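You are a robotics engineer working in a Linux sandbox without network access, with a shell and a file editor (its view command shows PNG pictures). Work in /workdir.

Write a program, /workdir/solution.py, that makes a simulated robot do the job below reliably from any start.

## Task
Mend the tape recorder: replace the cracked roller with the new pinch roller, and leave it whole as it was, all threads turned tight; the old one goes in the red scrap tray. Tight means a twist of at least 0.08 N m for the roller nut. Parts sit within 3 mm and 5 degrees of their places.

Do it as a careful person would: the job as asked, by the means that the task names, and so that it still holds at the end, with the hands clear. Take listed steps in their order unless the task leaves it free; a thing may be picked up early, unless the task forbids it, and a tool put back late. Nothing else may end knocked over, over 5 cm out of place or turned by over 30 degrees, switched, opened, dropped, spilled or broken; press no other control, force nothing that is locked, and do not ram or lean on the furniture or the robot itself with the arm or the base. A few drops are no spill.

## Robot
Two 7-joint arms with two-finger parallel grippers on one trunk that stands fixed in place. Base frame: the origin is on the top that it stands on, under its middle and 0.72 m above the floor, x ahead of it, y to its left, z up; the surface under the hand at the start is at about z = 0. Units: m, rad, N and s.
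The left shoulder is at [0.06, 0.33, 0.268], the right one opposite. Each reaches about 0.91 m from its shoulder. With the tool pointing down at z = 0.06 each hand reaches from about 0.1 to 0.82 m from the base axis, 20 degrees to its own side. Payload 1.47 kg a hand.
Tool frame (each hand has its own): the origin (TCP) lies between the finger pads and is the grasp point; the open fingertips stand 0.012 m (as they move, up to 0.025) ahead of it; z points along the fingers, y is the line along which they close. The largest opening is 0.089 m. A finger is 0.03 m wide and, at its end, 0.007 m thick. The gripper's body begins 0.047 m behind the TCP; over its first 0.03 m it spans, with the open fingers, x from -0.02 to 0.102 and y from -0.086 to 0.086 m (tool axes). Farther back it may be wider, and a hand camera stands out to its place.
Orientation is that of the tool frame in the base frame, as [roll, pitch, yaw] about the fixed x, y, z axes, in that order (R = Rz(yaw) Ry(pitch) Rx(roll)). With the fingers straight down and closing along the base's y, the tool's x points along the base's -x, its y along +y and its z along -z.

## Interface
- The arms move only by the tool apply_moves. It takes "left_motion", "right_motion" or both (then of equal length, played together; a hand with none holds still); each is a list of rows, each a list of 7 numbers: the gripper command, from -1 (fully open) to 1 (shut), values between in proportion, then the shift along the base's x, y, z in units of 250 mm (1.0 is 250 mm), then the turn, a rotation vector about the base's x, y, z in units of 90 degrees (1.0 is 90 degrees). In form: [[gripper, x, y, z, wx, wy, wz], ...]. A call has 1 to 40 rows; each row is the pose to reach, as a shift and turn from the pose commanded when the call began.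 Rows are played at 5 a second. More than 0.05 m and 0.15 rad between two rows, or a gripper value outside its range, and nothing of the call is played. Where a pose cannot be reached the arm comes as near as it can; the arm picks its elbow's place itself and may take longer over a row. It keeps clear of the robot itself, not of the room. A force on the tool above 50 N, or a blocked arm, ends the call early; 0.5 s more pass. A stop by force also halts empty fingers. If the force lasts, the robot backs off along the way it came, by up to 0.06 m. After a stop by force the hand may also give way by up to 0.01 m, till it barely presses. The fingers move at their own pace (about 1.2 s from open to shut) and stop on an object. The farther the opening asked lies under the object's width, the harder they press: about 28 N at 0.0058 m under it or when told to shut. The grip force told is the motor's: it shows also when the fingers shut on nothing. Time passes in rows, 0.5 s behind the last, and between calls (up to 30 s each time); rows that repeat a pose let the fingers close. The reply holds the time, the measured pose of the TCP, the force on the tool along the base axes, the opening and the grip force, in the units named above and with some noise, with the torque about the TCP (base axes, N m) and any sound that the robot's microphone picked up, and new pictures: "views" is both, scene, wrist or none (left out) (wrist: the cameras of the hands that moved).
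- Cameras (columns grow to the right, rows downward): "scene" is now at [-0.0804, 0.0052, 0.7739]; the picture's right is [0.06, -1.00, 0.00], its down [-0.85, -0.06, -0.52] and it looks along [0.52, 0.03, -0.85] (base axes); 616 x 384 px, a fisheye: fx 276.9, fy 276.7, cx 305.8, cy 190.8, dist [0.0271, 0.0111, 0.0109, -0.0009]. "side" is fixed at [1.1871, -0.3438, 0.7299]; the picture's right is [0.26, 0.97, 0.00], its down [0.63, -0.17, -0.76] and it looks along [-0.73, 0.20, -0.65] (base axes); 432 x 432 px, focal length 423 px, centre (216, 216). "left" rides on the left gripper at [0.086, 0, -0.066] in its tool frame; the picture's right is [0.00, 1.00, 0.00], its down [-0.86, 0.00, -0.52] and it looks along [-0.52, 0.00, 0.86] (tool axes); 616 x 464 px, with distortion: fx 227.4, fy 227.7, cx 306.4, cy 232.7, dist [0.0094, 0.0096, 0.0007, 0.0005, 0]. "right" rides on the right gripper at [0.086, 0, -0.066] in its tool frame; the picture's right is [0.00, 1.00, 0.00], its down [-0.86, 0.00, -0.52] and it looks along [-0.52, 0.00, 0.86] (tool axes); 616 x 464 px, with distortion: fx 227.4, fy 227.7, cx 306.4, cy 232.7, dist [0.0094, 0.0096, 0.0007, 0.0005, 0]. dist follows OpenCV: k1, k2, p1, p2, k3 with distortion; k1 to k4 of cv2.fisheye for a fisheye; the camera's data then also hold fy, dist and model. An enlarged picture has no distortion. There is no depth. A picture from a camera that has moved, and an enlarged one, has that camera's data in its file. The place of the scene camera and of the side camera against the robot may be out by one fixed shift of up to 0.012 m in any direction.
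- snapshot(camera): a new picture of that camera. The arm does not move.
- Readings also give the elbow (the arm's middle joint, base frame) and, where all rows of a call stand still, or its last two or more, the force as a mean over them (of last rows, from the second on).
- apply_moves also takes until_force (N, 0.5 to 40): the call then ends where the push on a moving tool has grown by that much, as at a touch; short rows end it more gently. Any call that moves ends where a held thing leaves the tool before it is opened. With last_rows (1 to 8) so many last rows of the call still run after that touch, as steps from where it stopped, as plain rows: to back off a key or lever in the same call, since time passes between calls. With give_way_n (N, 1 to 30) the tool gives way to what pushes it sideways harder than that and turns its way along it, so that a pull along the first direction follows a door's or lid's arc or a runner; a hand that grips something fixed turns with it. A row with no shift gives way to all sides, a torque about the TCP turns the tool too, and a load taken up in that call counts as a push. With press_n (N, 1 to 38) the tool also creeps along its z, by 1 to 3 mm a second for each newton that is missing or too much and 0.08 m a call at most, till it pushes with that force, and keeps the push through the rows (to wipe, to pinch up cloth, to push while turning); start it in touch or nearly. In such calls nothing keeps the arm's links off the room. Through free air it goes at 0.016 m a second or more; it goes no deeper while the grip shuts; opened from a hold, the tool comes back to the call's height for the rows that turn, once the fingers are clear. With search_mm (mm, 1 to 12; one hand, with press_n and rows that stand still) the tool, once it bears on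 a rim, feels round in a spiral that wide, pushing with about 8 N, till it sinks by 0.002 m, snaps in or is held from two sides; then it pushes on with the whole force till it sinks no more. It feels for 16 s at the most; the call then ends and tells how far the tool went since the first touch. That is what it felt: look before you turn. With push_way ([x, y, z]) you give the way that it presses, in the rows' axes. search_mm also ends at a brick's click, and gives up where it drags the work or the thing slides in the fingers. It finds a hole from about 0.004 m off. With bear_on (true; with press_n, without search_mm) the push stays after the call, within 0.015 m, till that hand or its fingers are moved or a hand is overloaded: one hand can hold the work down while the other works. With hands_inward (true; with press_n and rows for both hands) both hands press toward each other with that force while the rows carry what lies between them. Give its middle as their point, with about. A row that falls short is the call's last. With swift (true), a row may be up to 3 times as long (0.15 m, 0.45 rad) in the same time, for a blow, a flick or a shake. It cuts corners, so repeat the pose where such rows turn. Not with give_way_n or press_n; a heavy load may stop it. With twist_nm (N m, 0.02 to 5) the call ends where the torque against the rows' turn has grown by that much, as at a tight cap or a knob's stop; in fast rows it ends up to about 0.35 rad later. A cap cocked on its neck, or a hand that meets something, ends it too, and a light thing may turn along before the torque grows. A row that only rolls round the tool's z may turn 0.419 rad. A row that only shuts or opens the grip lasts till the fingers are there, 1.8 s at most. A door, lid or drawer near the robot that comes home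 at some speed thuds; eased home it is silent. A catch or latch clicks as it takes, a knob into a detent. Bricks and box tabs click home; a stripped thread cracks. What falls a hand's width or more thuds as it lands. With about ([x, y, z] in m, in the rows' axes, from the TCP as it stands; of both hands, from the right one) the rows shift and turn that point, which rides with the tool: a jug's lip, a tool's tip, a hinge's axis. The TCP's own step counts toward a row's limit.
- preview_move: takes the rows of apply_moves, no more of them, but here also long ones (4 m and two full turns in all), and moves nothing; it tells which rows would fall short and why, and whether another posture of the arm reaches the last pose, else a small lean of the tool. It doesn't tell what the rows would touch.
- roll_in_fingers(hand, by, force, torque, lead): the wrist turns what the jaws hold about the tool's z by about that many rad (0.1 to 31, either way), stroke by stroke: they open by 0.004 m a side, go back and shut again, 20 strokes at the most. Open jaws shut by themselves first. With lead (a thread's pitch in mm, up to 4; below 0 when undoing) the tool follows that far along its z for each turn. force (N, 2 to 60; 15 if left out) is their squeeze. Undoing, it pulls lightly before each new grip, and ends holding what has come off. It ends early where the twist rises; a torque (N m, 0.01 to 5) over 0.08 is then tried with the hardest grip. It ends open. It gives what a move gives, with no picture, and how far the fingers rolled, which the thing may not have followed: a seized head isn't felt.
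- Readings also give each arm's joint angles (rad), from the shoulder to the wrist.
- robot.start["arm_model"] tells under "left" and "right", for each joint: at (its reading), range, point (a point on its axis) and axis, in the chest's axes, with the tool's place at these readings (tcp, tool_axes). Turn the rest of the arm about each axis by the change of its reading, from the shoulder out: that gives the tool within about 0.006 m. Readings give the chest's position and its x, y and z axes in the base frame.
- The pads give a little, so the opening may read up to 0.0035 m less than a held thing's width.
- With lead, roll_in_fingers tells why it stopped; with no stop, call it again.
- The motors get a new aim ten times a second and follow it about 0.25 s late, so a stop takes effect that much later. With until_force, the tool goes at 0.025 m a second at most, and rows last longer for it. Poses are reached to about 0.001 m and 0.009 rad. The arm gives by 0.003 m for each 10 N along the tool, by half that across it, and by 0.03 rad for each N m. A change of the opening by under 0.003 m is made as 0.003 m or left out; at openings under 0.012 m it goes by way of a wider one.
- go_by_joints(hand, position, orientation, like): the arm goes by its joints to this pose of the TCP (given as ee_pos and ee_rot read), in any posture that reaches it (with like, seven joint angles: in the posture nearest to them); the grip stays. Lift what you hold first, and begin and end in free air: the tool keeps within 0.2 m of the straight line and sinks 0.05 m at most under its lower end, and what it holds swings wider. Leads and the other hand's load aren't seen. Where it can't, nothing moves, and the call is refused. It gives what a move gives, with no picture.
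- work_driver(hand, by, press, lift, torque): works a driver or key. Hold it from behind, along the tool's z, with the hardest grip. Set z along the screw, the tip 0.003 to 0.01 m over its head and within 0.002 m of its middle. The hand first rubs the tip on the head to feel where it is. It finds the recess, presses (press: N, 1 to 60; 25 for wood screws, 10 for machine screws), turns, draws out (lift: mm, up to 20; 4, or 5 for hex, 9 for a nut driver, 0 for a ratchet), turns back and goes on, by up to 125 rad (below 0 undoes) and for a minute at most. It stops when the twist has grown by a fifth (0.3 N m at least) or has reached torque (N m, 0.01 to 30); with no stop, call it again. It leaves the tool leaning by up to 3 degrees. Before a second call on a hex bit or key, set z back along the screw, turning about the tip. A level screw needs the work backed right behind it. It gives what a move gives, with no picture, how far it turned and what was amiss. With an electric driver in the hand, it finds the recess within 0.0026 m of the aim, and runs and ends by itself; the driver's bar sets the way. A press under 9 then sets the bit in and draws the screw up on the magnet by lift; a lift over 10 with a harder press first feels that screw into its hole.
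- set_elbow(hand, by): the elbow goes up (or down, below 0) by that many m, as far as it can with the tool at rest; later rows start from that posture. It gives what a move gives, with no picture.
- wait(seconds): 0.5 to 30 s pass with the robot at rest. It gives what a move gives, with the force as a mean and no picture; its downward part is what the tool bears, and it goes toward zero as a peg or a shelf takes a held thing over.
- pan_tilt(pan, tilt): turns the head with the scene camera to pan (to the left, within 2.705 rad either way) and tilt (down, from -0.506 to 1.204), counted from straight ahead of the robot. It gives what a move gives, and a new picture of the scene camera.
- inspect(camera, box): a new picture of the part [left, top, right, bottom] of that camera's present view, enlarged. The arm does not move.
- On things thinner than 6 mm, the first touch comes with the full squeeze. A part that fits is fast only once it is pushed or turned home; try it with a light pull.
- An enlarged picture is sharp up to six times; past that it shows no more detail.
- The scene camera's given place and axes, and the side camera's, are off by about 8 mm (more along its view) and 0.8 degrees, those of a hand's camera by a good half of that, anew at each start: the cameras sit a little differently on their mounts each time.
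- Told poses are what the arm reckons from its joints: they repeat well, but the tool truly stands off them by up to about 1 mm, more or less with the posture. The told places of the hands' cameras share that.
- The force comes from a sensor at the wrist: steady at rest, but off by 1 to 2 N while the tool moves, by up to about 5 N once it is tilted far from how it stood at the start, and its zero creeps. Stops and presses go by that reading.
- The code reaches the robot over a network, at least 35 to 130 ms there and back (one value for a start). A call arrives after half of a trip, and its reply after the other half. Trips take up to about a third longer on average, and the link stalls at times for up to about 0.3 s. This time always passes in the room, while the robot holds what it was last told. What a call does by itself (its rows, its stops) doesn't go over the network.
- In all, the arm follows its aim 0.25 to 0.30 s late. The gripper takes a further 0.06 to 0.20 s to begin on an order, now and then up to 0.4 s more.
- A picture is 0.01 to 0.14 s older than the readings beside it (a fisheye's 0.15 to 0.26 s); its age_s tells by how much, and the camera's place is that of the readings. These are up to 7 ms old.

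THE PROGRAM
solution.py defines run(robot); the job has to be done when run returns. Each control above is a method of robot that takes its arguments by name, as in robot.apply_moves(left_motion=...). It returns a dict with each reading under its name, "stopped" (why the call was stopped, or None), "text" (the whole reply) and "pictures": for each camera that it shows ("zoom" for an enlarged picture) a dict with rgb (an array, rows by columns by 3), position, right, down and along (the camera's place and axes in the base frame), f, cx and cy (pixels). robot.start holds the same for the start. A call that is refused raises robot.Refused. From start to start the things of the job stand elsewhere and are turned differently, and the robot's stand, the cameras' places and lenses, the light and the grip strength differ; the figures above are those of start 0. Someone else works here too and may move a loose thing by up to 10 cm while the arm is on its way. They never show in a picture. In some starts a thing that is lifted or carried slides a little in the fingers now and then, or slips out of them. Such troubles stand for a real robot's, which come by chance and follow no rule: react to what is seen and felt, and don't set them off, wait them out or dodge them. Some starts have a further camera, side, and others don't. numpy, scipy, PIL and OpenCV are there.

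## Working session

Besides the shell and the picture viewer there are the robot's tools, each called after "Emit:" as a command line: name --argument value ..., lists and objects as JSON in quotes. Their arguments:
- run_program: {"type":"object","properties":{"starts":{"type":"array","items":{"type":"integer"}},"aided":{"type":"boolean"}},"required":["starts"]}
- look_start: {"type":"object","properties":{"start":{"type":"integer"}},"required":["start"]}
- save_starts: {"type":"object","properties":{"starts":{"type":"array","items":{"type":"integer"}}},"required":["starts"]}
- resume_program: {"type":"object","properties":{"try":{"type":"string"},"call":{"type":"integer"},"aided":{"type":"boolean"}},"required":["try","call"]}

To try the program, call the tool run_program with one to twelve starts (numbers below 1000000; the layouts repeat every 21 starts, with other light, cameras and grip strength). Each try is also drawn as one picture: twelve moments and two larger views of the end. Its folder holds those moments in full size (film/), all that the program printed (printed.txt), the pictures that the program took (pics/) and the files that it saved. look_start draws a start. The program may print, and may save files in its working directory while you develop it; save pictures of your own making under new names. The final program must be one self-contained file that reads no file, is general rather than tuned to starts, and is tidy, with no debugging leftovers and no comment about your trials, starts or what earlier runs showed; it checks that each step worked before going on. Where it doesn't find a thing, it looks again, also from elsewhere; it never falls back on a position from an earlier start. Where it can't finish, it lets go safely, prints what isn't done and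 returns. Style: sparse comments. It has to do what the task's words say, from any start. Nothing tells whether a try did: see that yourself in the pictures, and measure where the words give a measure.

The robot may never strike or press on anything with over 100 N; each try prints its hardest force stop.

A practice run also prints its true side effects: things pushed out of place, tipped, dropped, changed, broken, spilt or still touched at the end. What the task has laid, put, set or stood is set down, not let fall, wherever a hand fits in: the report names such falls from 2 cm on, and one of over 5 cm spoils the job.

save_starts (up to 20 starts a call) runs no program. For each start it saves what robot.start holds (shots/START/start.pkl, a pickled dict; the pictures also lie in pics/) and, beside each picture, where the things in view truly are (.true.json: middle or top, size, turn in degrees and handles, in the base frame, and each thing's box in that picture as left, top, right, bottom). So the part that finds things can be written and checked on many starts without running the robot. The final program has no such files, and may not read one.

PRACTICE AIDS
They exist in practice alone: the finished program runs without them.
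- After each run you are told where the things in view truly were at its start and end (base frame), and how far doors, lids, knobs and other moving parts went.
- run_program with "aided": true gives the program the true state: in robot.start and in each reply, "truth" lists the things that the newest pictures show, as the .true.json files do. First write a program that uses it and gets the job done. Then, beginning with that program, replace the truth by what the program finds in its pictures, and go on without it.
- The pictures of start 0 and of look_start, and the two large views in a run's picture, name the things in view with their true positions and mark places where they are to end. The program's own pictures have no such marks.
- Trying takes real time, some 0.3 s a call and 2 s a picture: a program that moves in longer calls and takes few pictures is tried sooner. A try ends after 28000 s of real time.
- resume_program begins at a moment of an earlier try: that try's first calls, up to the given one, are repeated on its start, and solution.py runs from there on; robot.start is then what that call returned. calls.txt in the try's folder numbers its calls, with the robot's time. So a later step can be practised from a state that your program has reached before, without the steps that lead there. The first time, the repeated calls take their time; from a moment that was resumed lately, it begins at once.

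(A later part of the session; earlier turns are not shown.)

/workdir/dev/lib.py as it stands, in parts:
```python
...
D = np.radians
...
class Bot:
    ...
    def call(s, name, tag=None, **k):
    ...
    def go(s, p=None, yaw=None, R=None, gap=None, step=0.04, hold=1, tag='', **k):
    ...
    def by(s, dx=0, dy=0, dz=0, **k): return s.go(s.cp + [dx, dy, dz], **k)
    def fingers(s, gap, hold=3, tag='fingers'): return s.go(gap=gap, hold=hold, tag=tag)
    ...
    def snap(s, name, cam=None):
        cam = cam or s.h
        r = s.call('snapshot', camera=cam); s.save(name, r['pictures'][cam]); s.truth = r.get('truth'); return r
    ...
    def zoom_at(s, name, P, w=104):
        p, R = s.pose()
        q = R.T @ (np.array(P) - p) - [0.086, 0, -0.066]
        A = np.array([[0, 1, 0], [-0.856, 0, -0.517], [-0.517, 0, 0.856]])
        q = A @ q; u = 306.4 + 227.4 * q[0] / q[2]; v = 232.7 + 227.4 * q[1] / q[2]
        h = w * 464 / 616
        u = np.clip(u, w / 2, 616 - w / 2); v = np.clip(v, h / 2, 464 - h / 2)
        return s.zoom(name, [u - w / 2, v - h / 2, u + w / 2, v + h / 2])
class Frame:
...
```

Emit:
run_program --starts '[1]' --aided true

```text
start 1: the program ran to its end; ended at 50 s after 35 calls; force stops 0; side effects: none; picture: runs/005_start1/film.png
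truly, at the start (base frame, m): tape recorder middle [0.466, 0.133, 0.061], turned 174.0 degrees; pinch roller middle [0.686, 0.172, 0.014], turned 174.0 degrees; head cover middle [0.472, 0.191, 0.101], turned 174.0 degrees; red scrap tray inside top [0.226, 0.197, 0.012], turned 174.0 degrees; red scrap tray middle [0.226, 0.197, 0.019], turned 174.0 degrees; repair board middle [0.466, 0.133, 0.004], turned 174.0 degrees; recorder leaflet middle [0.579, -0.248, 0.107], turned 163.0 degrees
truly, at the end (base frame, m): tape recorder middle [0.466, 0.133, 0.061], turned 174.0 degrees; pinch roller middle [0.686, 0.172, 0.014], turned 174.0 degrees; roller nut middle [0.436, 0.198, 0.108], turned 174.0 degrees; head cover middle [0.215, 0.089, 0.026], turned -6.0 degrees; cracked roller middle [0.436, 0.198, 0.095], turned 174.0 degrees; red scrap tray inside top [0.226, 0.197, 0.012], turned 174.0 degrees; repair board middle [0.466, 0.133, 0.004], turned 174.0 degrees; red scrap tray middle [0.226, 0.197, 0.019], turned 174.0 degrees
153, 0.0887, 0.0466] yaw=-6.1 F=[-0.1, -0.1, -0.1] M=[0.01, -0.01, 0.01] gap=0.0752 gf=0.1 j7=-2.176 st=None 
[{'name': 'tape recorder', 'centre': [0.466, 0.133, 0.061], 'size': [0.29, 0.25, 0.106], 'yaw': 174.0, 'tilt': 0, 'foot_top_z': [0.008, 0.114]}, {'name': 'pinch roller', 'centre': [0.686, 0.172, 0.014], 'size': [0.028, 0.028, 0.012], 'yaw': 174.0, 'tilt': 0, 'foot_top_z': [0.008, 0.02]}, {'name': 'head cover', 'centre': [0.215, 0.089, 0.026], 'size': [0.131, 0.053, 0.036], 'yaw': -6.0, 'tilt': 0, 'foot_top_z': [0.008, 0.044]}, {'name': 'red scrap tray inside', 'top': [0.226, 0.197, 0.012], 'size': [0.1, 0.08], 'yaw': 174.0}, {'name': 'red scrap tray', 'centre': [0.226, 0.197, 0.019], 'size': [0.11, 0.09, 0.022], 'yaw': 174.0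, 'tilt': 0, 'foot_top_z': [0.008, 0.03]}, {'name': 'repair board', 'centre': [0.466, 0.133, 0.004], 'size': [0.66, 0.26, 0.008], 'yaw': 174.0, 'tilt': 0, 'foot_top_z': [0.0, 0.008]}]
 t=39.8 p=[0.2146, 0.0894, 0.2003] yaw=-6.1 F=[0.1, -0.3, -0.4] M=[0.04, 0.01, -0.01] gap=0.0752 gf=0.0 j7=-2.159 st=None 
 t=43.0 p=[0.4367, 0.197, 0.16] yaw=84.0 F=[-0.1, 0.0, -0.2] M=[0.0, -0.03, 0.01] gap=0.089 gf=0.0 j7=-1.295 st=None 
 t=46.4 p=[0.4369, 0.1969, 0.1598] yaw=174.0 F=[0.0, 0.1, 0.0] M=[-0.02, -0.01, 0.0] gap=0.089 gf=0.0 j7=0.258 st=None 
 t=49.8 p=[0.4364, 0.1966, 0.16] yaw=-95.8 F=[0.0, -0.1, -0.1] M=[0.0, 0.0, 0.0] gap=0.089 gf=0.0 j7=1.817 st=None 
{'name': 'tape recorder', 'centre': [0.466, 0.133, 0.061], 'size': [0.29, 0.25, 0.106], 'yaw': 174.0, 'tilt': 0, 'foot_top_z': [0.008, 0.114]}
{'name': 'pinch roller', 'centre': [0.686, 0.172, 0.014], 'size': [0.028, 0.028, 0.012], 'yaw': 174.0, 'tilt': 0, 'foot_top_z': [0.008, 0.02]}
{'name': 'roller nut', 'centre': [0.436, 0.198, 0.108], 'size': [0.022, 0.022, 0.012], 'yaw': 174.0, 'tilt': 0, 'foot_top_z': [0.102, 0.114]}
{'name': 'head cover', 'centre': [0.215, 0.089, 0.026], 'size': [0.131, 0.053, 0.036], 'yaw': -6.0, 'tilt': 0, 'foot_top_z': [0.008, 0.044]}
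{'name': 'cracked roller', 'centre': [0.436, 0.198, 0.095], 'size': [0.028, 0.028, 0.012], 'yaw': 174.0, 'tilt': 0, 'foot_top_z': [0.089, 0.101]}
{'name': 'red scrap tray inside', 'top': [0.226, 0.197, 0.012], 'size': [0.1, 0.08], 'yaw': 174.0}
{'name': 'repair board', 'centre': [0.466, 0.133, 0.004], 'size': [0.66, 0.26, 0.008], 'yaw': 174.0, 'tilt': 0, 'foot_top_z': [0.0, 0.008]}
{'name': 'red scrap tray', 'centre': [0.226, 0.197, 0.019], 'size': [0.11, 0.09, 0.022], 'yaw': 174.0, 'tilt': 0, 'foot_top_z': [0.008, 0.03]}
```

```bash
cd /workdir/runs/005_start1; grep -v "^\[{\|^{" printed.txt; cat calls.txt | tail -18; cat > /workdir/dev/m.py <<'E'
import sys,cv2,numpy as np
# montage: m.py out cols width files...
out,cols,w=sys.argv[1],int(sys.argv[2]),int(sys.argv[3])
ims=[]
for f in sys.argv[4:]:
    i=cv2.imread(f if f.endswith('.png') else f+'.png'); i=cv2.resize(i,(w,w*464//616),interpolation=cv2.INTER_AREA)
    cv2.putText(i,f[-28:],(4,14),0,0.45,(0,255,255),1); ims.append(i)
while len(ims)%cols: ims.append(ims[0]*0)
cv2.imwrite(f'/tmp/v/{out}.png',np.vstack([np.hstack(ims[i:i+cols]) for i in range(0,len(ims),cols)]))
E
python3 /workdir/dev/m.py a 3 520 c2 c3 i0 iz0 iz1 iz2 izz0 izz1 izz2
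```

```text
 t=2.6 p=[0.2491, -0.3497, 0.3796] yaw=0.1 F=[-0.1, 0.2, 0.1] M=[-0.02, -0.01, 0.0] gap=0.089 gf=0.1 j7=-2.787 st=None 
 t=8.4 p=[0.472, 0.1904, 0.2003] yaw=173.9 F=[-0.1, -0.1, 0.2] M=[0.01, -0.01, 0.0] gap=0.089 gf=0.0 j7=0.227 st=None 
fingers t=10.3 p=[0.472, 0.1904, 0.2003] yaw=173.9 F=[-0.1, 0.1, 0.2] M=[-0.02, -0.01, 0.0] gap=0.0701 gf=0.0 j7=0.227 st=None 
 t=14.3 p=[0.4719, 0.1906, 0.1219] yaw=173.9 F=[0.1, 0.1, 0.0] M=[-0.02, 0.02, 0.01] gap=0.0701 gf=0.1 j7=0.211 st=None 
fingers t=16.4 p=[0.4716, 0.1907, 0.1221] yaw=174.0 F=[-0.1, 0.0, 0.1] M=[-0.02, -0.01, 0.0] gap=0.0531 gf=27.2 j7=0.218 st=None 
 t=17.8 p=[0.4716, 0.1907, 0.1221] yaw=174.0 F=[1.7, -0.7, -5.6] M=[0.0, 0.0, 0.01] gap=0.0531 gf=27.8 j7=0.218 st=None 
 t=19.2 p=[0.4717, 0.1909, 0.1257] yaw=174.0 F=[0.0, -0.1, -0.4] M=[0.02, -0.01, 0.0] gap=0.0531 gf=27.5 j7=0.22 st=None ['heard: pop']
 t=20.7 p=[0.4717, 0.1907, 0.1276] yaw=174.0 F=[0.0, 0.2, -0.4] M=[-0.02, 0.0, 0.0] gap=0.0531 gf=27.1 j7=0.22 st=None 
 t=22.1 p=[0.4715, 0.191, 0.1293] yaw=174.0 F=[0.1, -0.3, -0.5] M=[0.05, 0.02, 0.0] gap=0.0531 gf=27.3 j7=0.22 st=None 
 t=23.5 p=[0.4722, 0.1902, 0.1321] yaw=174.0 F=[0.1, 0.0, -0.6] M=[0.0, 0.02, 0.0] gap=0.0531 gf=27.6 j7=0.222 st=None 
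 t=25.9 p=[0.4715, 0.1902, 0.1919] yaw=174.0 F=[0.2, 0.1, -0.4] M=[-0.02, 0.02, 0.0] gap=0.0531 gf=28.1 j7=0.23 st=None 
 t=32.2 p=[0.2148, 0.0892, 0.1999] yaw=-6.2 F=[0.1, 0.0, -0.2] M=[0.0, 0.01, 0.0] gap=0.0531 gf=27.9 j7=-2.155 st=None 
 t=33.8 p=[0.2146, 0.0892, 0.0597] yaw=-6.1 F=[0.1, 0.0, -0.5] M=[-0.01, 0.0, 0.0] gap=0.0531 gf=27.5 j7=-2.168 st=None 
 t=36.0 p=[0.2153, 0.0887, 0.0467] yaw=-6.1 F=[0.1, 0.1, 0.3] M=[-0.04, -0.03, 0.01] gap=0.0531 gf=27.5 j7=-2.176 st=stopped in row 9 (left hand): the force on the tool changed by as much as was asked; the commanded pose now lies on the row's line, as far along as the tool got ["stopped in row 9 (left hand): the force on the tool changed by as much as was asked; the commanded pose now lies on the row's line, as far along as the tool got"]
fingers t=38.1 p=[0.2153, 0.0887, 0.0466] yaw=-6.1 F=[-0.1, -0.1, -0.1] M=[0.01, -0.01, 0.01] gap=0.0752 gf=0.1 j7=-2.176 st=None 
 t=39.8 p=[0.2146, 0.0894, 0.2003] yaw=-6.1 F=[0.1, -0.3, -0.4] M=[0.04, 0.01, -0.01] gap=0.0752 gf=0.0 j7=-2.159 st=None 
 t=43.0 p=[0.4367, 0.197, 0.16] yaw=84.0 F=[-0.1, 0.0, -0.2] M=[0.0, -0.03, 0.01] gap=0.089 gf=0.0 j7=-1.295 st=None 
 t=46.4 p=[0.4369, 0.1969, 0.1598] yaw=174.0 F=[0.0, 0.1, 0.0] M=[-0.02, -0.01, 0.0] gap=0.089 gf=0.0 j7=0.258 st=None 
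 t=49.8 p=[0.4364, 0.1966, 0.16] yaw=-95.8 F=[0.0, -0.1, -0.1] M=[0.0, 0.0, 0.0] gap=0.089 gf=0.0 j7=1.817 st=None 
18 32.2 s apply_moves
19 33.8 s apply_moves
20 36.0 s apply_moves
21 38.1 s apply_moves
22 38.1 s snapshot
23 39.8 s apply_moves
24 43.0 s apply_moves
25 43.0 s snapshot
26 43.1 s inspect
27 43.2 s inspect
28 46.4 s apply_moves
29 46.5 s snapshot
30 46.5 s inspect
31 46.6 s inspect
32 49.8 s apply_moves
33 49.9 s snapshot
34 50.0 s inspect
35 50.0 s inspect
```

View /tmp/v/a.png

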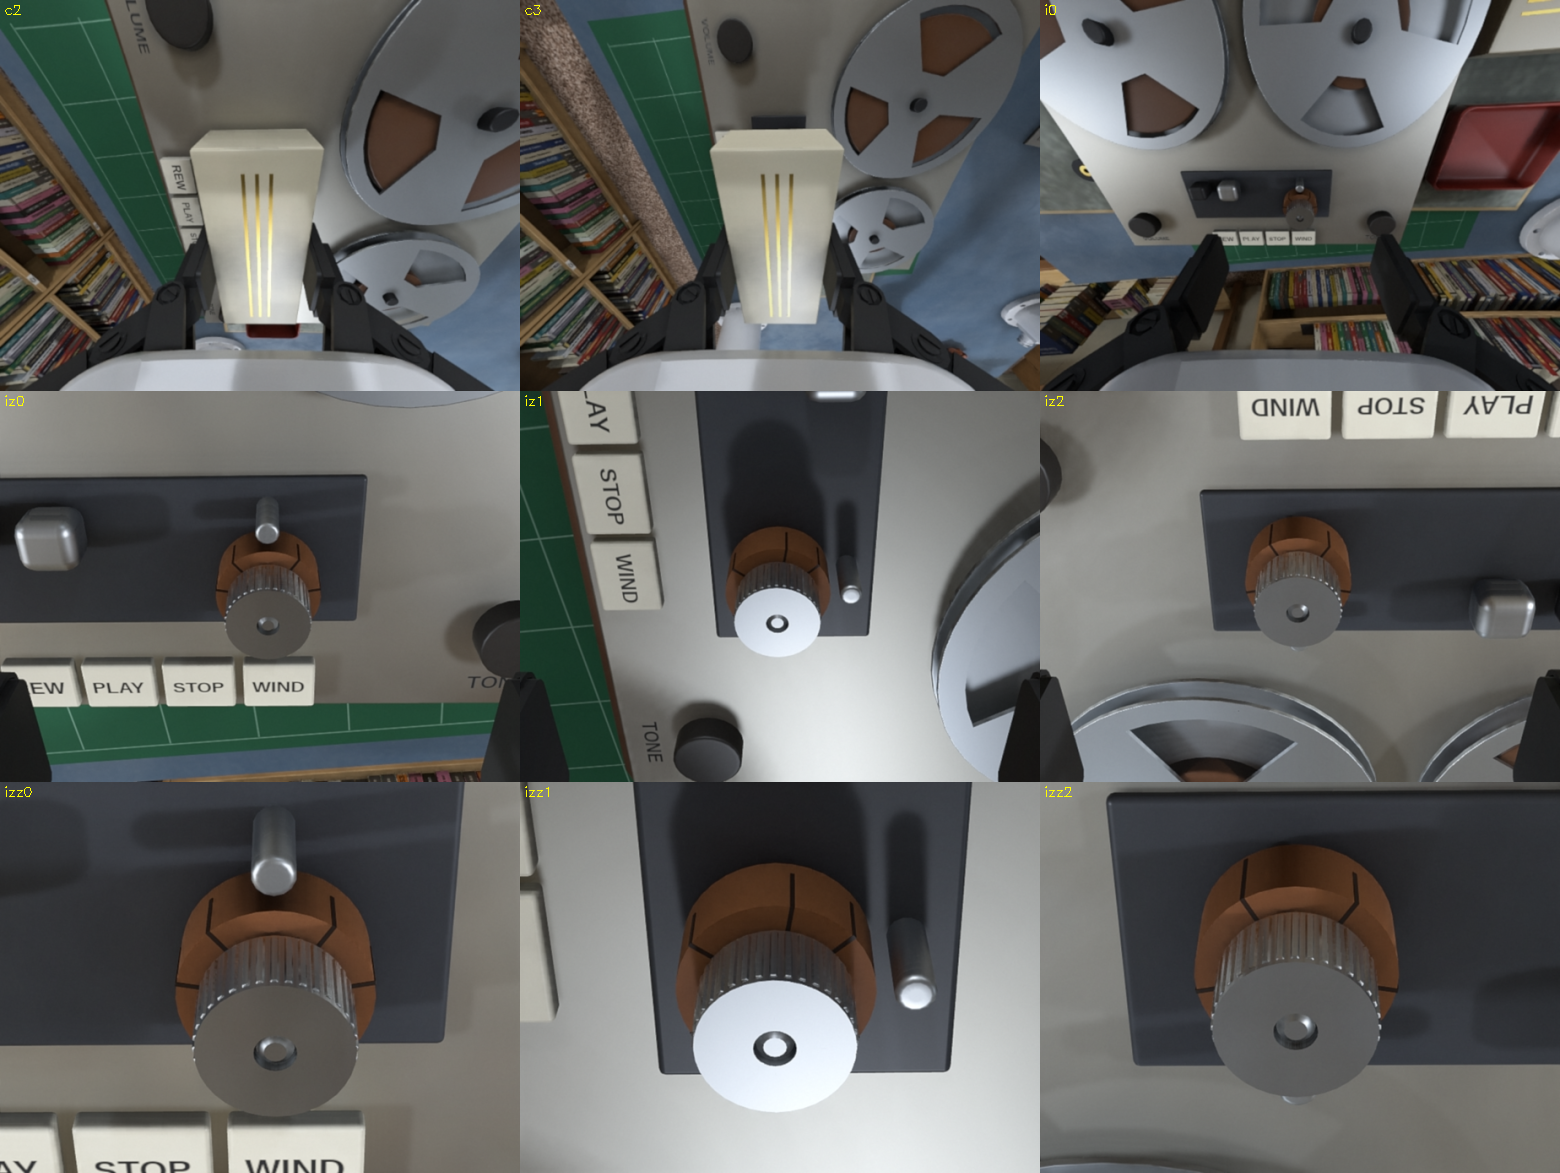

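```bash
cd /workdir; cat > /tmp/tri.py <<'E'
import pickle,numpy as np
def ray(p,u,v):
    d=p['along']+p['right']*(u-p['cx'])/p['f']+p['down']*(v-p['cy'])/p['f']; return p['position'],d/np.linalg.norm(d)
P=[pickle.load(open(f'/workdir/runs/005_start1/izz{k}.pkl','rb')) for k in range(3)]
s=616/520
def tri(obs):
    A=np.zeros((3,3));b=np.zeros(3)
    for k,u,v in obs:
        o,d=ray(P[k],(u-520*k)*s,(v-782)*s);M=np.eye(3)-np.outer(d,d);A+=M;b+=M@o
    return np.linalg.solve(A,b)
n=tri([(0,275,1050),(1,775,1046)]);c=tri([(0,274,876),(1,915,992)]);print(n,c,c-n)
print(P[0]['f'],P[0]['cx'],P[0]['cy'],P[0]['rgb'].shape)
E
python3 /tmp/tri.py
cat > dev/p1.py <<'E'
def run(robot):
    b = Bot(robot, 'left')
    F = Frame(0.466, 0.133, D(174))
    b.go(F(0.0, -0.0, 0.20))
    b.go(F(-0.22, -0.01, 0.20), F.yaw)
    b.go(F(-0.25, 0.0, 0.06), F.yaw)
    for g in (0.089, 0.070, 0.053, 0.040, 0.028, 0.022, 0.0):
        b.go(F(-0.25, 0.0, 0.042), gap=g, hold=3, tag=None)
        b.go(F(-0.25, 0.0, 0.015), until_force=2, step=0.001, tag=None)
        b.call('wait', seconds=0.5, tag='touch')
        b.by(dz=0.01, tag=None)
E
cat dev/lib.py dev/p1.py > solution.py
```

```text
[0.43627132 0.19758328 0.11238816] [0.43449497 0.1788148  0.10084135] [-0.00177635 -0.01876848 -0.01154681]
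1332.7 316.1 162.2 (462, 616, 3)
```

Emit:
resume_program --try "005_start1" --call 35 --aided true

```text
start 1: the program ran to its end; ended at 106 s after 31 calls; force stops 0; side effects: none; picture: runs/006_start1/film.png
truly, at the start (base frame, m): tape recorder middle [0.466, 0.133, 0.061], turned 174.0 degrees; pinch roller middle [0.686, 0.172, 0.014], turned 174.0 degrees; head cover middle [0.472, 0.191, 0.101], turned 174.0 degrees; red scrap tray inside top [0.226, 0.197, 0.012], turned 174.0 degrees; red scrap tray middle [0.226, 0.197, 0.019], turned 174.0 degrees; repair board middle [0.466, 0.133, 0.004], turned 174.0 degrees; recorder leaflet middle [0.579, -0.248, 0.107], turned 163.0 degrees
truly, at the end (base frame, m): tape recorder middle [0.466, 0.133, 0.061], turned 174.0 degrees; pinch roller middle [0.686, 0.172, 0.014], turned 174.0 degrees; roller nut middle [0.436, 0.198, 0.108], turned 174.0 degrees; head cover middle [0.215, 0.089, 0.026], turned -6.0 degrees; cracked roller middle [0.436, 0.198, 0.095], turned 174.0 degrees; red scrap tray inside top [0.226, 0.197, 0.012], turned 174.0 degrees; repair board middle [0.466, 0.133, 0.004], turned 174.0 degrees; recorder leaflet middle [0.579, -0.248, 0.107], turned 163.0 degrees
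 t=51.5 p=[0.4667, 0.133, 0.1998] yaw=-95.9 F=[0.4, 0.1, -0.1] M=[-0.03, 0.07, 0.0] gap=0.089 gf=0.1 j7=1.92 st=None 
 t=54.7 p=[0.6865, 0.12, 0.1992] yaw=173.8 F=[0.2, -0.2, -0.3] M=[0.02, 0.03, 0.0] gap=0.089 gf=0.1 j7=0.232 st=None 
 t=56.3 p=[0.7148, 0.1069, 0.06] yaw=173.9 F=[-0.1, -0.1, -0.2] M=[0.01, -0.01, 0.01] gap=0.089 gf=0.1 j7=0.241 st=None 
touch t=64.3 p=[0.7154, 0.1071, 0.0204] yaw=173.9 F=[0.0, 0.1, 0.3] M=[0.0, 0.01, 0.02] gap=0.089 gf=0.1 j7=0.241 st=None 
touch t=71.9 p=[0.7146, 0.1066, 0.0269] yaw=173.9 F=[0.0, 0.1, 0.3] M=[0.02, 0.01, 0.01] gap=0.0701 gf=0.4 j7=0.241 st=None 
touch t=78.9 p=[0.7146, 0.1067, 0.0306] yaw=173.9 F=[-0.2, -0.3, 0.2] M=[0.06, -0.01, 0.01] gap=0.0528 gf=0.1 j7=0.241 st=None 
touch t=85.5 p=[0.7145, 0.1066, 0.0322] yaw=173.9 F=[-0.2, 0.1, 0.2] M=[0.0, -0.01, 0.01] gap=0.04 gf=0.1 j7=0.241 st=None 
touch t=92.3 p=[0.7148, 0.1071, 0.0332] yaw=173.9 F=[-0.1, -0.1, 0.1] M=[0.02, -0.01, 0.0] gap=0.0282 gf=0.1 j7=0.241 st=None 
touch t=98.6 p=[0.7148, 0.1068, 0.0334] yaw=173.9 F=[-0.2, 0.0, -0.1] M=[-0.01, -0.02, 0.0] gap=0.0221 gf=0.1 j7=0.241 st=None 
touch t=105.0 p=[0.7147, 0.1072, 0.0323] yaw=173.9 F=[0.0, -0.2, -0.1] M=[0.02, 0.0, 0.0] gap=0.0 gf=22.5 j7=0.241 st=None
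```

```bash
cd /workdir; cat > dev/p1.py <<'E'
def tr(b, names=('roller nut', 'cracked roller', 'pinch roller')):
    print('   ', [(t['name'], t['centre'], t['yaw'], t['tilt']) for t in b.truth if t['name'] in names])
def run(robot):
    b = Bot(robot, 'left')
    F = Frame(0.466, 0.133, D(174))
    S = np.array([0.4364, 0.1978, 0])
    b.go(S + [0, 0, 0.16], F.yaw)
    b.fingers(0.034)
    b.go(S + [0, 0, 0.130], until_force=3, step=0.005)
    b.fingers(0.0)
    b.call('wait', seconds=1, tag='w')
    b.zoom_at('n0', S + [0, 0, 0.11], 104); tr(b)
    for i in range(6):
        b.call('roll_in_fingers', hand='left', by=-3.0, lead=-0.8, force=20, tag='roll')
        b.zoom_at(f'n{i+1}', S + [0, 0, 0.11], 104); tr(b)
E
cat dev/lib.py dev/p1.py > solution.py
```

```text
(no output)
```

Emit:
resume_program --try "005_start1" --call 35 --aided true

```text
start 1: the program ran to its end; ended at 213 s after 18 calls; force stops 0; side effects: none; picture: runs/007_start1/film.png
truly, at the start (base frame, m): tape recorder middle [0.466, 0.133, 0.061], turned 174.0 degrees; pinch roller middle [0.686, 0.172, 0.014], turned 174.0 degrees; head cover middle [0.472, 0.191, 0.101], turned 174.0 degrees; red scrap tray inside top [0.226, 0.197, 0.012], turned 174.0 degrees; red scrap tray middle [0.226, 0.197, 0.019], turned 174.0 degrees; repair board middle [0.466, 0.133, 0.004], turned 174.0 degrees; recorder leaflet middle [0.579, -0.248, 0.107], turned 163.0 degrees
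truly, at the end (base frame, m): tape recorder middle [0.466, 0.133, 0.061], turned 174.0 degrees; pinch roller middle [0.686, 0.172, 0.014], turned 174.0 degrees; roller nut middle [0.436, 0.198, 0.11], turned 126.0 degrees; head cover middle [0.215, 0.089, 0.026], turned -6.0 degrees; cracked roller middle [0.436, 0.198, 0.095], turned 174.0 degrees; red scrap tray inside top [0.226, 0.197, 0.012], turned 174.0 degrees; repair board middle [0.466, 0.133, 0.004], turned 174.0 degrees; red scrap tray middle [0.226, 0.197, 0.019], turned 174.0 degrees
=0.0336 gf=0.1 j7=0.267 st=None 
 t=57.7 p=[0.4371, 0.1977, 0.13] yaw=174.0 F=[0.1, -0.3, 0.1] M=[0.03, 0.02, 0.0] gap=0.0336 gf=0.0 j7=0.255 st=None 
fingers t=59.7 p=[0.4372, 0.1981, 0.1301] yaw=174.0 F=[0.5, 1.8, 0.4] M=[0.06, 0.02, 0.0] gap=0.0221 gf=28.1 j7=0.255 st=None 
w t=61.2 p=[0.4372, 0.1981, 0.1301] yaw=174.0 F=[0.6, 2.1, 0.5] M=[0.04, 0.03, 0.01] gap=0.0221 gf=28.1 j7=0.255 st=None 
    [('pinch roller', [0.686, 0.172, 0.014], 174.0, 0), ('roller nut', [0.436, 0.198, 0.108], 174.0, 0), ('cracked roller', [0.436, 0.198, 0.095], 174.0, 0)]
roll t=90.3 p=[0.4366, 0.1981, 0.1308] yaw=-134.6 F=[0.1, -0.1, -0.2] M=[0.01, 0.02, 0.0] gap=0.0326 gf=0.0 j7=1.138 st=None ['fingers rolled: -3.002', 'strokes: 4']
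    [('pinch roller', [0.686, 0.172, 0.014], 174.0, 0), ('roller nut', [0.436, 0.198, 0.108], -13.0, 0), ('cracked roller', [0.436, 0.198, 0.095], 174.0, 0)]
roll t=109.9 p=[0.4369, 0.1975, 0.1306] yaw=-82.6 F=[0.0, -0.2, -0.3] M=[0.02, 0.01, 0.01] gap=0.0326 gf=0.0 j7=2.033 st=None ['fingers rolled: -3.002', 'strokes: 3']
    [('pinch roller', [0.686, 0.172, 0.014], 174.0, 0), ('roller nut', [0.436, 0.198, 0.109], 159.0, 0), ('cracked roller', [0.436, 0.198, 0.095], 174.0, 0)]
roll t=137.6 p=[0.4367, 0.1979, 0.1304] yaw=-90.5 F=[0.2, 0.1, -0.5] M=[-0.03, 0.03, 0.0] gap=0.0326 gf=0.2 j7=1.878 st=None ['fingers rolled: -3.002', 'strokes: 3']
    [('pinch roller', [0.686, 0.172, 0.014], 174.0, 0), ('roller nut', [0.436, 0.198, 0.109], -30.0, 0), ('cracked roller', [0.436, 0.198, 0.095], 174.0, 0)]
roll t=165.9 p=[0.4366, 0.198, 0.1312] yaw=-98.5 F=[0.1, 0.0, -0.3] M=[-0.01, 0.03, 0.0] gap=0.0326 gf=0.1 j7=1.731 st=None ['fingers rolled: -3.002', 'strokes: 3']
    [('pinch roller', [0.686, 0.172, 0.014], 174.0, 0), ('roller nut', [0.436, 0.198, 0.109], 142.0, 0), ('cracked roller', [0.436, 0.198, 0.095], 174.0, 0)]
roll t=194.2 p=[0.4366, 0.1984, 0.1308] yaw=-106.3 F=[0.0, 0.3, -0.4] M=[-0.05, 0.0, 0.0] gap=0.0326 gf=0.0 j7=1.59 st=None ['fingers rolled: -3.002', 'strokes: 3']
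    [('pinch roller', [0.686, 0.172, 0.014], 174.0, 0), ('roller nut', [0.436, 0.198, 0.11], -46.0, 0), ('cracked roller', [0.436, 0.198, 0.095], 174.0, 0)]
roll t=213.2 p=[0.4364, 0.1985, 0.131] yaw=-54.2 F=[0.0, 0.3, -0.4] M=[-0.04, -0.01, 0.01] gap=0.0326 gf=0.0 j7=2.499 st=None ['fingers rolled: -3.002', 'strokes: 2']
    [('pinch roller', [0.686, 0.172, 0.014], 174.0, 0), ('roller nut', [0.436, 0.198, 0.11], 126.0, 0), ('cracked roller', [0.436, 0.198, 0.095], 174.0, 0)]
```

```bash
cd /workdir; cat > dev/p1.py <<'E'
def tr(b, names=('roller nut', 'cracked roller', 'pinch roller')):
    print('   ', [(t['name'], t['centre'], t['yaw'], t['tilt']) for t in b.truth if t['name'] in names])
def run(robot):
    b = Bot(robot, 'left')
    F = Frame(0.466, 0.133, D(174))
    S = np.array([0.4364, 0.1978, 0])
    b.go(S + [0, 0, 0.1315], F.yaw)
    for i in range(4):
        r = b.call('roll_in_fingers', hand='left', by=-20.0, lead=-0.7, force=20, tag='roll')
        print(r['text']); print(list(r.keys()))
        b.zoom_at(f'n{i+1}', S + [0, 0, 0.11], 104); tr(b)
        if r['left_grasp_force'] > 5: break
E
cat dev/lib.py dev/p1.py > solution.py; tail -3 runs/007_start1/calls.txt
```

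```text
51 194.3 s inspect
52 213.2 s roll_in_fingers
53 213.2 s inspect
```

Emit:
resume_program --try "007_start1" --call 53 --aided true

```text
start 1: the program ran to its end; ended at 313 s after 5 calls; force stops 0; side effects: reel nut is still touched; picture: runs/008_start1/film.png
truly, at the start (base frame, m): tape recorder middle [0.466, 0.133, 0.061], turned 174.0 degrees; pinch roller middle [0.686, 0.172, 0.014], turned 174.0 degrees; head cover middle [0.472, 0.191, 0.101], turned 174.0 degrees; red scrap tray inside top [0.226, 0.197, 0.012], turned 174.0 degrees; red scrap tray middle [0.226, 0.197, 0.019], turned 174.0 degrees; repair board middle [0.466, 0.133, 0.004], turned 174.0 degrees; recorder leaflet middle [0.579, -0.248, 0.107], turned 163.0 degrees
truly, at the end (base frame, m): tape recorder middle [0.466, 0.133, 0.061], turned 174.0 degrees; pinch roller middle [0.686, 0.172, 0.014], turned 174.0 degrees; roller nut middle [0.436, 0.199, 0.118], turned -92.0 degrees; head cover middle [0.215, 0.089, 0.026], turned -6.0 degrees; cracked roller middle [0.436, 0.198, 0.095], turned 174.0 degrees; red scrap tray inside top [0.226, 0.197, 0.012], turned 174.0 degrees; repair board middle [0.466, 0.133, 0.004], turned 174.0 degrees; red scrap tray middle [0.226, 0.197, 0.019], turned 174.0 degrees
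2.789]
right_elbow: [-0.1189, -0.466, 0.4631]
chest position: [-0.0002, 0.0002, 0.268]
chest axes: [[1.0, 0.0, 0.0], [0.0, 1.0, 0.0], [0.0, 0.0, 1.0]]
head pan, tilt: [0.66, 1.201]
fingers rolled: -15.01
strokes: 6
['stopped', 'text', 'time_s', 'left_ee_pos', 'left_ee_rot', 'left_wrist_force', 'left_mean force', 'left_moment', 'left_finger_gap', 'left_grasp_force', 'left_joint angles', 'left_elbow', 'right_ee_pos', 'right_ee_rot', 'right_wrist_force', 'right_mean force', 'right_moment', 'right_finger_gap', 'right_grasp_force', 'right_joint angles', 'right_elbow', 'chest position', 'chest axes', 'head pan, tilt', 'fingers rolled', 'strokes', 'truth', 'pictures']
    [('pinch roller', [0.686, 0.172, 0.014], 174.0, 0), ('roller nut', [0.436, 0.198, 0.112], -93.0, 0), ('cracked roller', [0.436, 0.198, 0.095], 174.0, 0)]
roll t=312.7 p=[0.4361, 0.198, 0.1388] yaw=-46.1 F=[0.0, 0.1, -1.1] M=[-0.02, -0.01, 0.0] gap=0.0211 gf=28.1 j7=2.642 st=it has come off its thread and is still held ['fingers rolled: -6.283', 'strokes: 3', 'stopped: it has come off its thread and is still held']
time_s: 312.7
left_ee_pos: [0.4361, 0.198, 0.1388]
left_ee_rot: [3.133, 0.009, 2.337]
left_wrist_force: [0.0, 0.1, -1.1]
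left_moment: [-0.02, -0.01, 0.0]
left_finger_gap: 0.0211
left_grasp_force: 28.1
left_joint angles: [0.037, -0.12, 0.302, 2.447, 0.044, 0.798, 2.642]
left_elbow: [0.074, 0.3141, 0.5649]
right_ee_pos: [0.2499, -0.3505, 0.3796]
right_ee_rot: [-3.138, 0.0, -3.14]
right_wrist_force: [0.2, 0.3, 0.1]
right_moment: [-0.03, 0.04, -0.02]
right_finger_gap: 0.089
right_grasp_force: 0.0
right_joint angles: [0.581, -1.025, -0.293, 2.297, -0.262, 1.841, -2.787]
right_elbow: [-0.1189, -0.466, 0.4631]
chest position: [-0.0002, 0.0002, 0.268]
chest axes: [[1.0, 0.0, 0.0], [0.0, 1.0, 0.0], [0.0, 0.0, 1.0]]
head pan, tilt: [0.66, 1.201]
fingers rolled: -6.283
strokes: 3
stopped: it has come off its thread and is still held
['stopped', 'text', 'time_s', 'left_ee_pos', 'left_ee_rot', 'left_wrist_force', 'left_moment', 'left_finger_gap', 'left_grasp_force', 'left_joint angles', 'left_elbow', 'right_ee_pos', 'right_ee_rot', 'right_wrist_force', 'right_moment', 'right_finger_gap', 'right_grasp_force', 'right_joint angles', 'right_elbow', 'chest position', 'chest axes', 'head pan, tilt', 'fingers rolled', 'strokes', 'truth', 'pictures']
    [('pinch roller', [0.686, 0.172, 0.014], 174.0, 0), ('roller nut', [0.436, 0.199, 0.118], -92.0, 1), ('cracked roller', [0.436, 0.198, 0.095], 174.0, 0)]
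```

```bash
cd /workdir; grep -n "^roll\|mean force\|stopped" runs/008_start1/printed.txt | cut -c1-300; cat > dev/p1.py <<'E'
def tr(b, names=('roller nut', 'cracked roller', 'pinch roller')):
    print('   ', [(t['name'], t['centre'], t['yaw'], t['tilt']) for t in b.truth if t['name'] in names])
def run(robot):
    b = Bot(robot, 'left', grip=1.0)
    F = Frame(0.466, 0.133, D(174))
    S = np.array([0.4364, 0.1978, 0])
    b.by(dz=0.03, step=0.005)
    b.zoom_at('h0', b.cp - [0, 0, 0.015], 104); tr(b)
    b.snap('h1')
    # nut to the board
    N = F(0.20, 0.0, 0)
    b.go(S + [0, 0, 0.19], F.yaw)
    N = F(-0.215, 0.01, 0)
    b.go(N + [0, 0, 0.19], F.yaw)
    b.go(N + [0, 0, 0.045])
    b.go(N + [0, 0, 0.028], until_force=2, step=0.001)
    b.fingers(0.036)
    b.by(dz=0.02)
    b.zoom_at('nb0', N + [0, 0, 0.015], 104); tr(b)
    b.go(N + [0, 0, 0.19])
    b.go(S + [0, 0, 0.19])
    b.go(S + [0, 0, 0.15], F.yaw + D(90), gap=0.040)
    b.zoom_at('s0', S + [0, 0, 0.10], 104); tr(b)
    b.go(S + [0, 0, 0.1165], until_force=3, step=0.005)
    b.zoom_at('s1', S + [0, 0, 0.10], 140); tr(b)
    b.fingers(0.0)
    b.by(dz=0.004, step=0.001, hold=3)
    b.by(dz=0.03, step=0.003)
    b.zoom_at('s2', b.cp - [0, 0, 0.015], 104); tr(b)
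    b.snap('s3')
    T = F(0.245, -0.04, 0)
    b.go(S + [0, 0, 0.19])
    b.go(T + [0, 0, 0.19], F.yaw + np.pi)
    b.go(T + [0, 0, 0.048])
    b.go(T + [0, 0, 0.03], until_force=2, step=0.001)
    b.fingers(0.040)
    b.by(dz=0.04)
    b.snap('t0'); tr(b)
    b.go(T + [0, 0, 0.19])
    for k, a in enumerate([90, 180, 270]):
        b.go(S + [0, 0, 0.15], F.yaw + D(180 + a), gap=0.089)
        b.zoom_at(f'izz{k}', S + [0, 0, 0.1], 104)
E
cat dev/lib.py dev/p1.py > solution.py; tail -3 runs/008_start1/calls.txt
```

```text
2:roll t=282.1 p=[0.4367, 0.1977, 0.1332] yaw=-46.1 F=[-0.3, 0.2, -0.5] M=[-0.03, -0.06, 0.01] gap=0.0323 gf=0.0 j7=2.642 st=None ['fingers rolled: -15.01', 'strokes: 6']
7:left_mean force: [-0.1, 0.16, -0.52]
16:right_mean force: [0.13, 0.14, 0.08]
27:['stopped', 'text', 'time_s', 'left_ee_pos', 'left_ee_rot', 'left_wrist_force', 'left_mean force', 'left_moment', 'left_finger_gap', 'left_grasp_force', 'left_joint angles', 'left_elbow', 'right_ee_pos', 'right_ee_rot', 'right_wrist_force', 'right_mean force', 'right_moment', 'right_finger_gap', 
29:roll t=312.7 p=[0.4361, 0.198, 0.1388] yaw=-46.1 F=[0.0, 0.1, -1.1] M=[-0.02, -0.01, 0.0] gap=0.0211 gf=28.1 j7=2.642 st=it has come off its thread and is still held ['fingers rolled: -6.283', 'strokes: 3', 'stopped: it has come off its thread and is still held']
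52:stopped: it has come off its thread and is still held
53:['stopped', 'text', 'time_s', 'left_ee_pos', 'left_ee_rot', 'left_wrist_force', 'left_moment', 'left_finger_gap', 'left_grasp_force', 'left_joint angles', 'left_elbow', 'right_ee_pos', 'right_ee_rot', 'right_wrist_force', 'right_moment', 'right_finger_gap', 'right_grasp_force', 'right_joint angle
56 282.2 s inspect
57 312.7 s roll_in_fingers
58 312.8 s inspect
```

Emit:
resume_program --try "008_start1" --call 58 --aided true

```text
start 1: the program ran to its end; ended at 374 s after 36 calls; force stops 0; side effects: none; picture: runs/009_start1/film.png
truly, at the start (base frame, m): tape recorder middle [0.466, 0.133, 0.061], turned 174.0 degrees; pinch roller middle [0.686, 0.172, 0.014], turned 174.0 degrees; head cover middle [0.472, 0.191, 0.101], turned 174.0 degrees; red scrap tray inside top [0.226, 0.197, 0.012], turned 174.0 degrees; red scrap tray middle [0.226, 0.197, 0.019], turned 174.0 degrees; repair board middle [0.466, 0.133, 0.004], turned 174.0 degrees; recorder leaflet middle [0.579, -0.248, 0.107], turned 163.0 degrees
truly, at the end (base frame, m): tape recorder middle [0.466, 0.133, 0.061], turned 174.0 degrees; pinch roller middle [0.686, 0.172, 0.014], turned 174.0 degrees; roller nut middle [0.679, 0.101, 0.014], turned 128.0 degrees; head cover middle [0.215, 0.089, 0.026], turned -6.0 degrees; cracked roller middle [0.226, 0.198, 0.018], turned -95.0 degrees; red scrap tray inside top [0.226, 0.197, 0.012], turned 174.0 degrees; repair board middle [0.466, 0.133, 0.004], turned 174.0 degrees; red scrap tray middle [0.226, 0.197, 0.019], turned 174.0 degrees
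] yaw=-95.7 F=[-0.1, -0.4, -0.4] M=[0.06, -0.02, 0.02] gap=0.0397 gf=0.0 j7=1.792 st=None 
    [('pinch roller', [0.686, 0.172, 0.014], 174.0, 0), ('roller nut', [0.679, 0.101, 0.014], 128.0, 0), ('cracked roller', [0.436, 0.198, 0.095], 174.0, 0)]
fingers t=340.7 p=[0.4368, 0.1975, 0.1167] yaw=-95.7 F=[0.0, -0.3, -0.5] M=[0.04, -0.01, 0.02] gap=0.0282 gf=28.1 j7=1.792 st=None 
 t=342.9 p=[0.4365, 0.1975, 0.1204] yaw=-95.7 F=[-0.1, -0.2, -0.9] M=[0.03, -0.03, 0.01] gap=0.0282 gf=28.3 j7=1.789 st=None 
 t=345.9 p=[0.4366, 0.1978, 0.1502] yaw=-95.7 F=[0.0, -0.1, -0.9] M=[0.01, 0.0, 0.01] gap=0.0282 gf=28.2 j7=1.777 st=None 
    [('pinch roller', [0.686, 0.172, 0.014], 174.0, 0), ('roller nut', [0.679, 0.101, 0.014], 128.0, 0), ('cracked roller', [0.437, 0.199, 0.129], 174.0, 1)]
 t=347.1 p=[0.437, 0.1974, 0.1905] yaw=-95.7 F=[-0.1, -0.2, -0.8] M=[0.02, -0.02, 0.0] gap=0.0282 gf=28.1 j7=1.766 st=None 
 t=355.3 p=[0.2267, 0.1986, 0.1897] yaw=-5.7 F=[0.0, -0.3, -1.0] M=[0.05, -0.01, 0.01] gap=0.0282 gf=27.8 j7=-2.255 st=None 
 t=356.9 p=[0.2265, 0.1986, 0.048] yaw=-5.6 F=[0.0, 0.0, -0.9] M=[0.0, -0.01, 0.01] gap=0.0282 gf=27.7 j7=-2.236 st=None 
 t=359.6 p=[0.2269, 0.1981, 0.0398] yaw=-5.6 F=[0.2, -0.4, -0.4] M=[0.01, -0.03, 0.03] gap=0.0282 gf=27.8 j7=-2.231 st=stopped in row 11 (left hand): the force on the tool changed by as much as was asked; the commanded pose now lies on the row's line, as far along as the tool got ["stopped in row 11 (left hand): the force on the tool changed by as much as was asked; the commanded pose now lies on the row's line, as far along as the tool got"]
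fingers t=361.4 p=[0.2269, 0.1981, 0.0398] yaw=-5.6 F=[0.0, 0.0, -0.6] M=[0.01, -0.01, 0.02] gap=0.04 gf=0.0 j7=-2.231 st=None 
 t=362.6 p=[0.2267, 0.1983, 0.0798] yaw=-5.6 F=[0.1, -0.4, -0.9] M=[0.06, 0.01, 0.01] gap=0.04 gf=0.0 j7=-2.246 st=None 
    [('pinch roller', [0.686, 0.172, 0.014], 174.0, 0), ('roller nut', [0.679, 0.101, 0.014], 128.0, 0), ('cracked roller', [0.226, 0.198, 0.018], -95.0, 0)]
 t=364.1 p=[0.2266, 0.1989, 0.19] yaw=-5.6 F=[-0.1, -0.3, -0.7] M=[0.04, -0.03, 0.01] gap=0.04 gf=0.1 j7=-2.257 st=None 
 t=367.3 p=[0.437, 0.198, 0.1498] yaw=84.0 F=[-0.1, -0.1, -0.5] M=[0.02, -0.03, 0.01] gap=0.089 gf=0.2 j7=-1.281 st=None 
 t=370.6 p=[0.4365, 0.1978, 0.1497] yaw=173.7 F=[0.0, -0.2, -0.6] M=[0.03, 0.0, 0.01] gap=0.089 gf=0.1 j7=0.272 st=None 
 t=373.9 p=[0.4366, 0.1979, 0.1495] yaw=-96.3 F=[0.0, -0.1, -0.5] M=[0.01, -0.01, 0.01] gap=0.089 gf=0.1 j7=1.822 st=None
```

```bash
cd /workdir/runs/009_start1; head -16 printed.txt | cut -c1-200;  python3 /workdir/dev/m.py a 3 520 h0 nb0 s0 s1 s2 t0 izz0 izz1 izz2; tail -2 calls.txt
```

```text
 t=314.8 p=[0.4365, 0.1974, 0.169] yaw=-46.1 F=[0.0, 0.0, -0.9] M=[-0.01, -0.01, 0.01] gap=0.0211 gf=28.2 j7=2.63 st=None 
    [('pinch roller', [0.686, 0.172, 0.014], 174.0, 0), ('roller nut', [0.436, 0.198, 0.148], -92.0, 1), ('cracked roller', [0.436, 0.198, 0.095], 174.0, 0)]
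 t=319.3 p=[0.4368, 0.1977, 0.1905] yaw=174.3 F=[0.1, 0.0, -0.7] M=[0.0, 0.0, 0.01] gap=0.0211 gf=27.9 j7=0.215 st=None 
 t=321.7 p=[0.6793, 0.1004, 0.1902] yaw=173.9 F=[0.0, 0.1, -0.9] M=[-0.02, -0.01, 0.01] gap=0.0211 gf=27.8 j7=0.283 st=None 
 t=323.3 p=[0.6793, 0.1005, 0.0446] yaw=173.9 F=[0.1, -0.4, -1.0] M=[0.05, 0.0, 0.01] gap=0.0211 gf=27.7 j7=0.291 st=None 
 t=326.3 p=[0.679, 0.1005, 0.0352] yaw=173.9 F=[0.0, 0.2, 0.1] M=[-0.02, 0.0, 0.02] gap=0.0211 gf=28.0 j7=0.291 st=stopped in row 12 (left hand): the force on the tool changed by as much as was asked;
fingers t=328.1 p=[0.679, 0.1005, 0.0352] yaw=174.0 F=[-0.1, 0.2, -0.4] M=[-0.03, -0.03, 0.02] gap=0.0355 gf=0.0 j7=0.291 st=None 
 t=329.1 p=[0.679, 0.0996, 0.0554] yaw=173.9 F=[0.0, -0.1, -0.7] M=[0.01, 0.0, 0.01] gap=0.0355 gf=0.2 j7=0.291 st=None 
    [('pinch roller', [0.686, 0.172, 0.014], 174.0, 0), ('roller nut', [0.679, 0.101, 0.014], 128.0, 0), ('cracked roller', [0.436, 0.198, 0.095], 174.0, 0)]
 t=330.9 p=[0.679, 0.1006, 0.1912] yaw=173.9 F=[-0.3, -0.3, -0.6] M=[0.04, -0.04, 0.0] gap=0.0355 gf=0.0 j7=0.279 st=None 
 t=333.1 p=[0.4367, 0.1981, 0.1895] yaw=174.0 F=[0.2, 0.0, -0.6] M=[0.0, 0.02, 0.01] gap=0.0355 gf=0.0 j7=0.215 st=None 
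 t=336.3 p=[0.4368, 0.198, 0.1504] yaw=-95.6 F=[-0.1, -0.3, -0.9] M=[0.04, -0.01, 0.01] gap=0.0397 gf=0.2 j7=1.777 st=None 
    [('pinch roller', [0.686, 0.172, 0.014], 174.0, 0), ('roller nut', [0.679, 0.101, 0.014], 128.0, 0), ('cracked roller', [0.436, 0.198, 0.095], 174.0, 0)]
 t=338.6 p=[0.4368, 0.1975, 0.1167] yaw=-95.7 F=[-0.1, -0.4, -0.4] M=[0.06, -0.02, 0.02] gap=0.0397 gf=0.0 j7=1.792 st=None 
    [('pinch roller', [0.686, 0.172, 0.014], 174.0, 0), ('roller nut', [0.679, 0.101, 0.014], 128.0, 0), ('cracked roller', [0.436, 0.198, 0.095], 174.0, 0)]
fingers t=340.7 p=[0.4368, 0.1975, 0.1167] yaw=-95.7 F=[0.0, -0.3, -0.5] M=[0.04, -0.01, 0.02] gap=0.0282 gf=28.1 j7=1.792 st=None 
93 373.9 s apply_moves
94 373.9 s inspect
```

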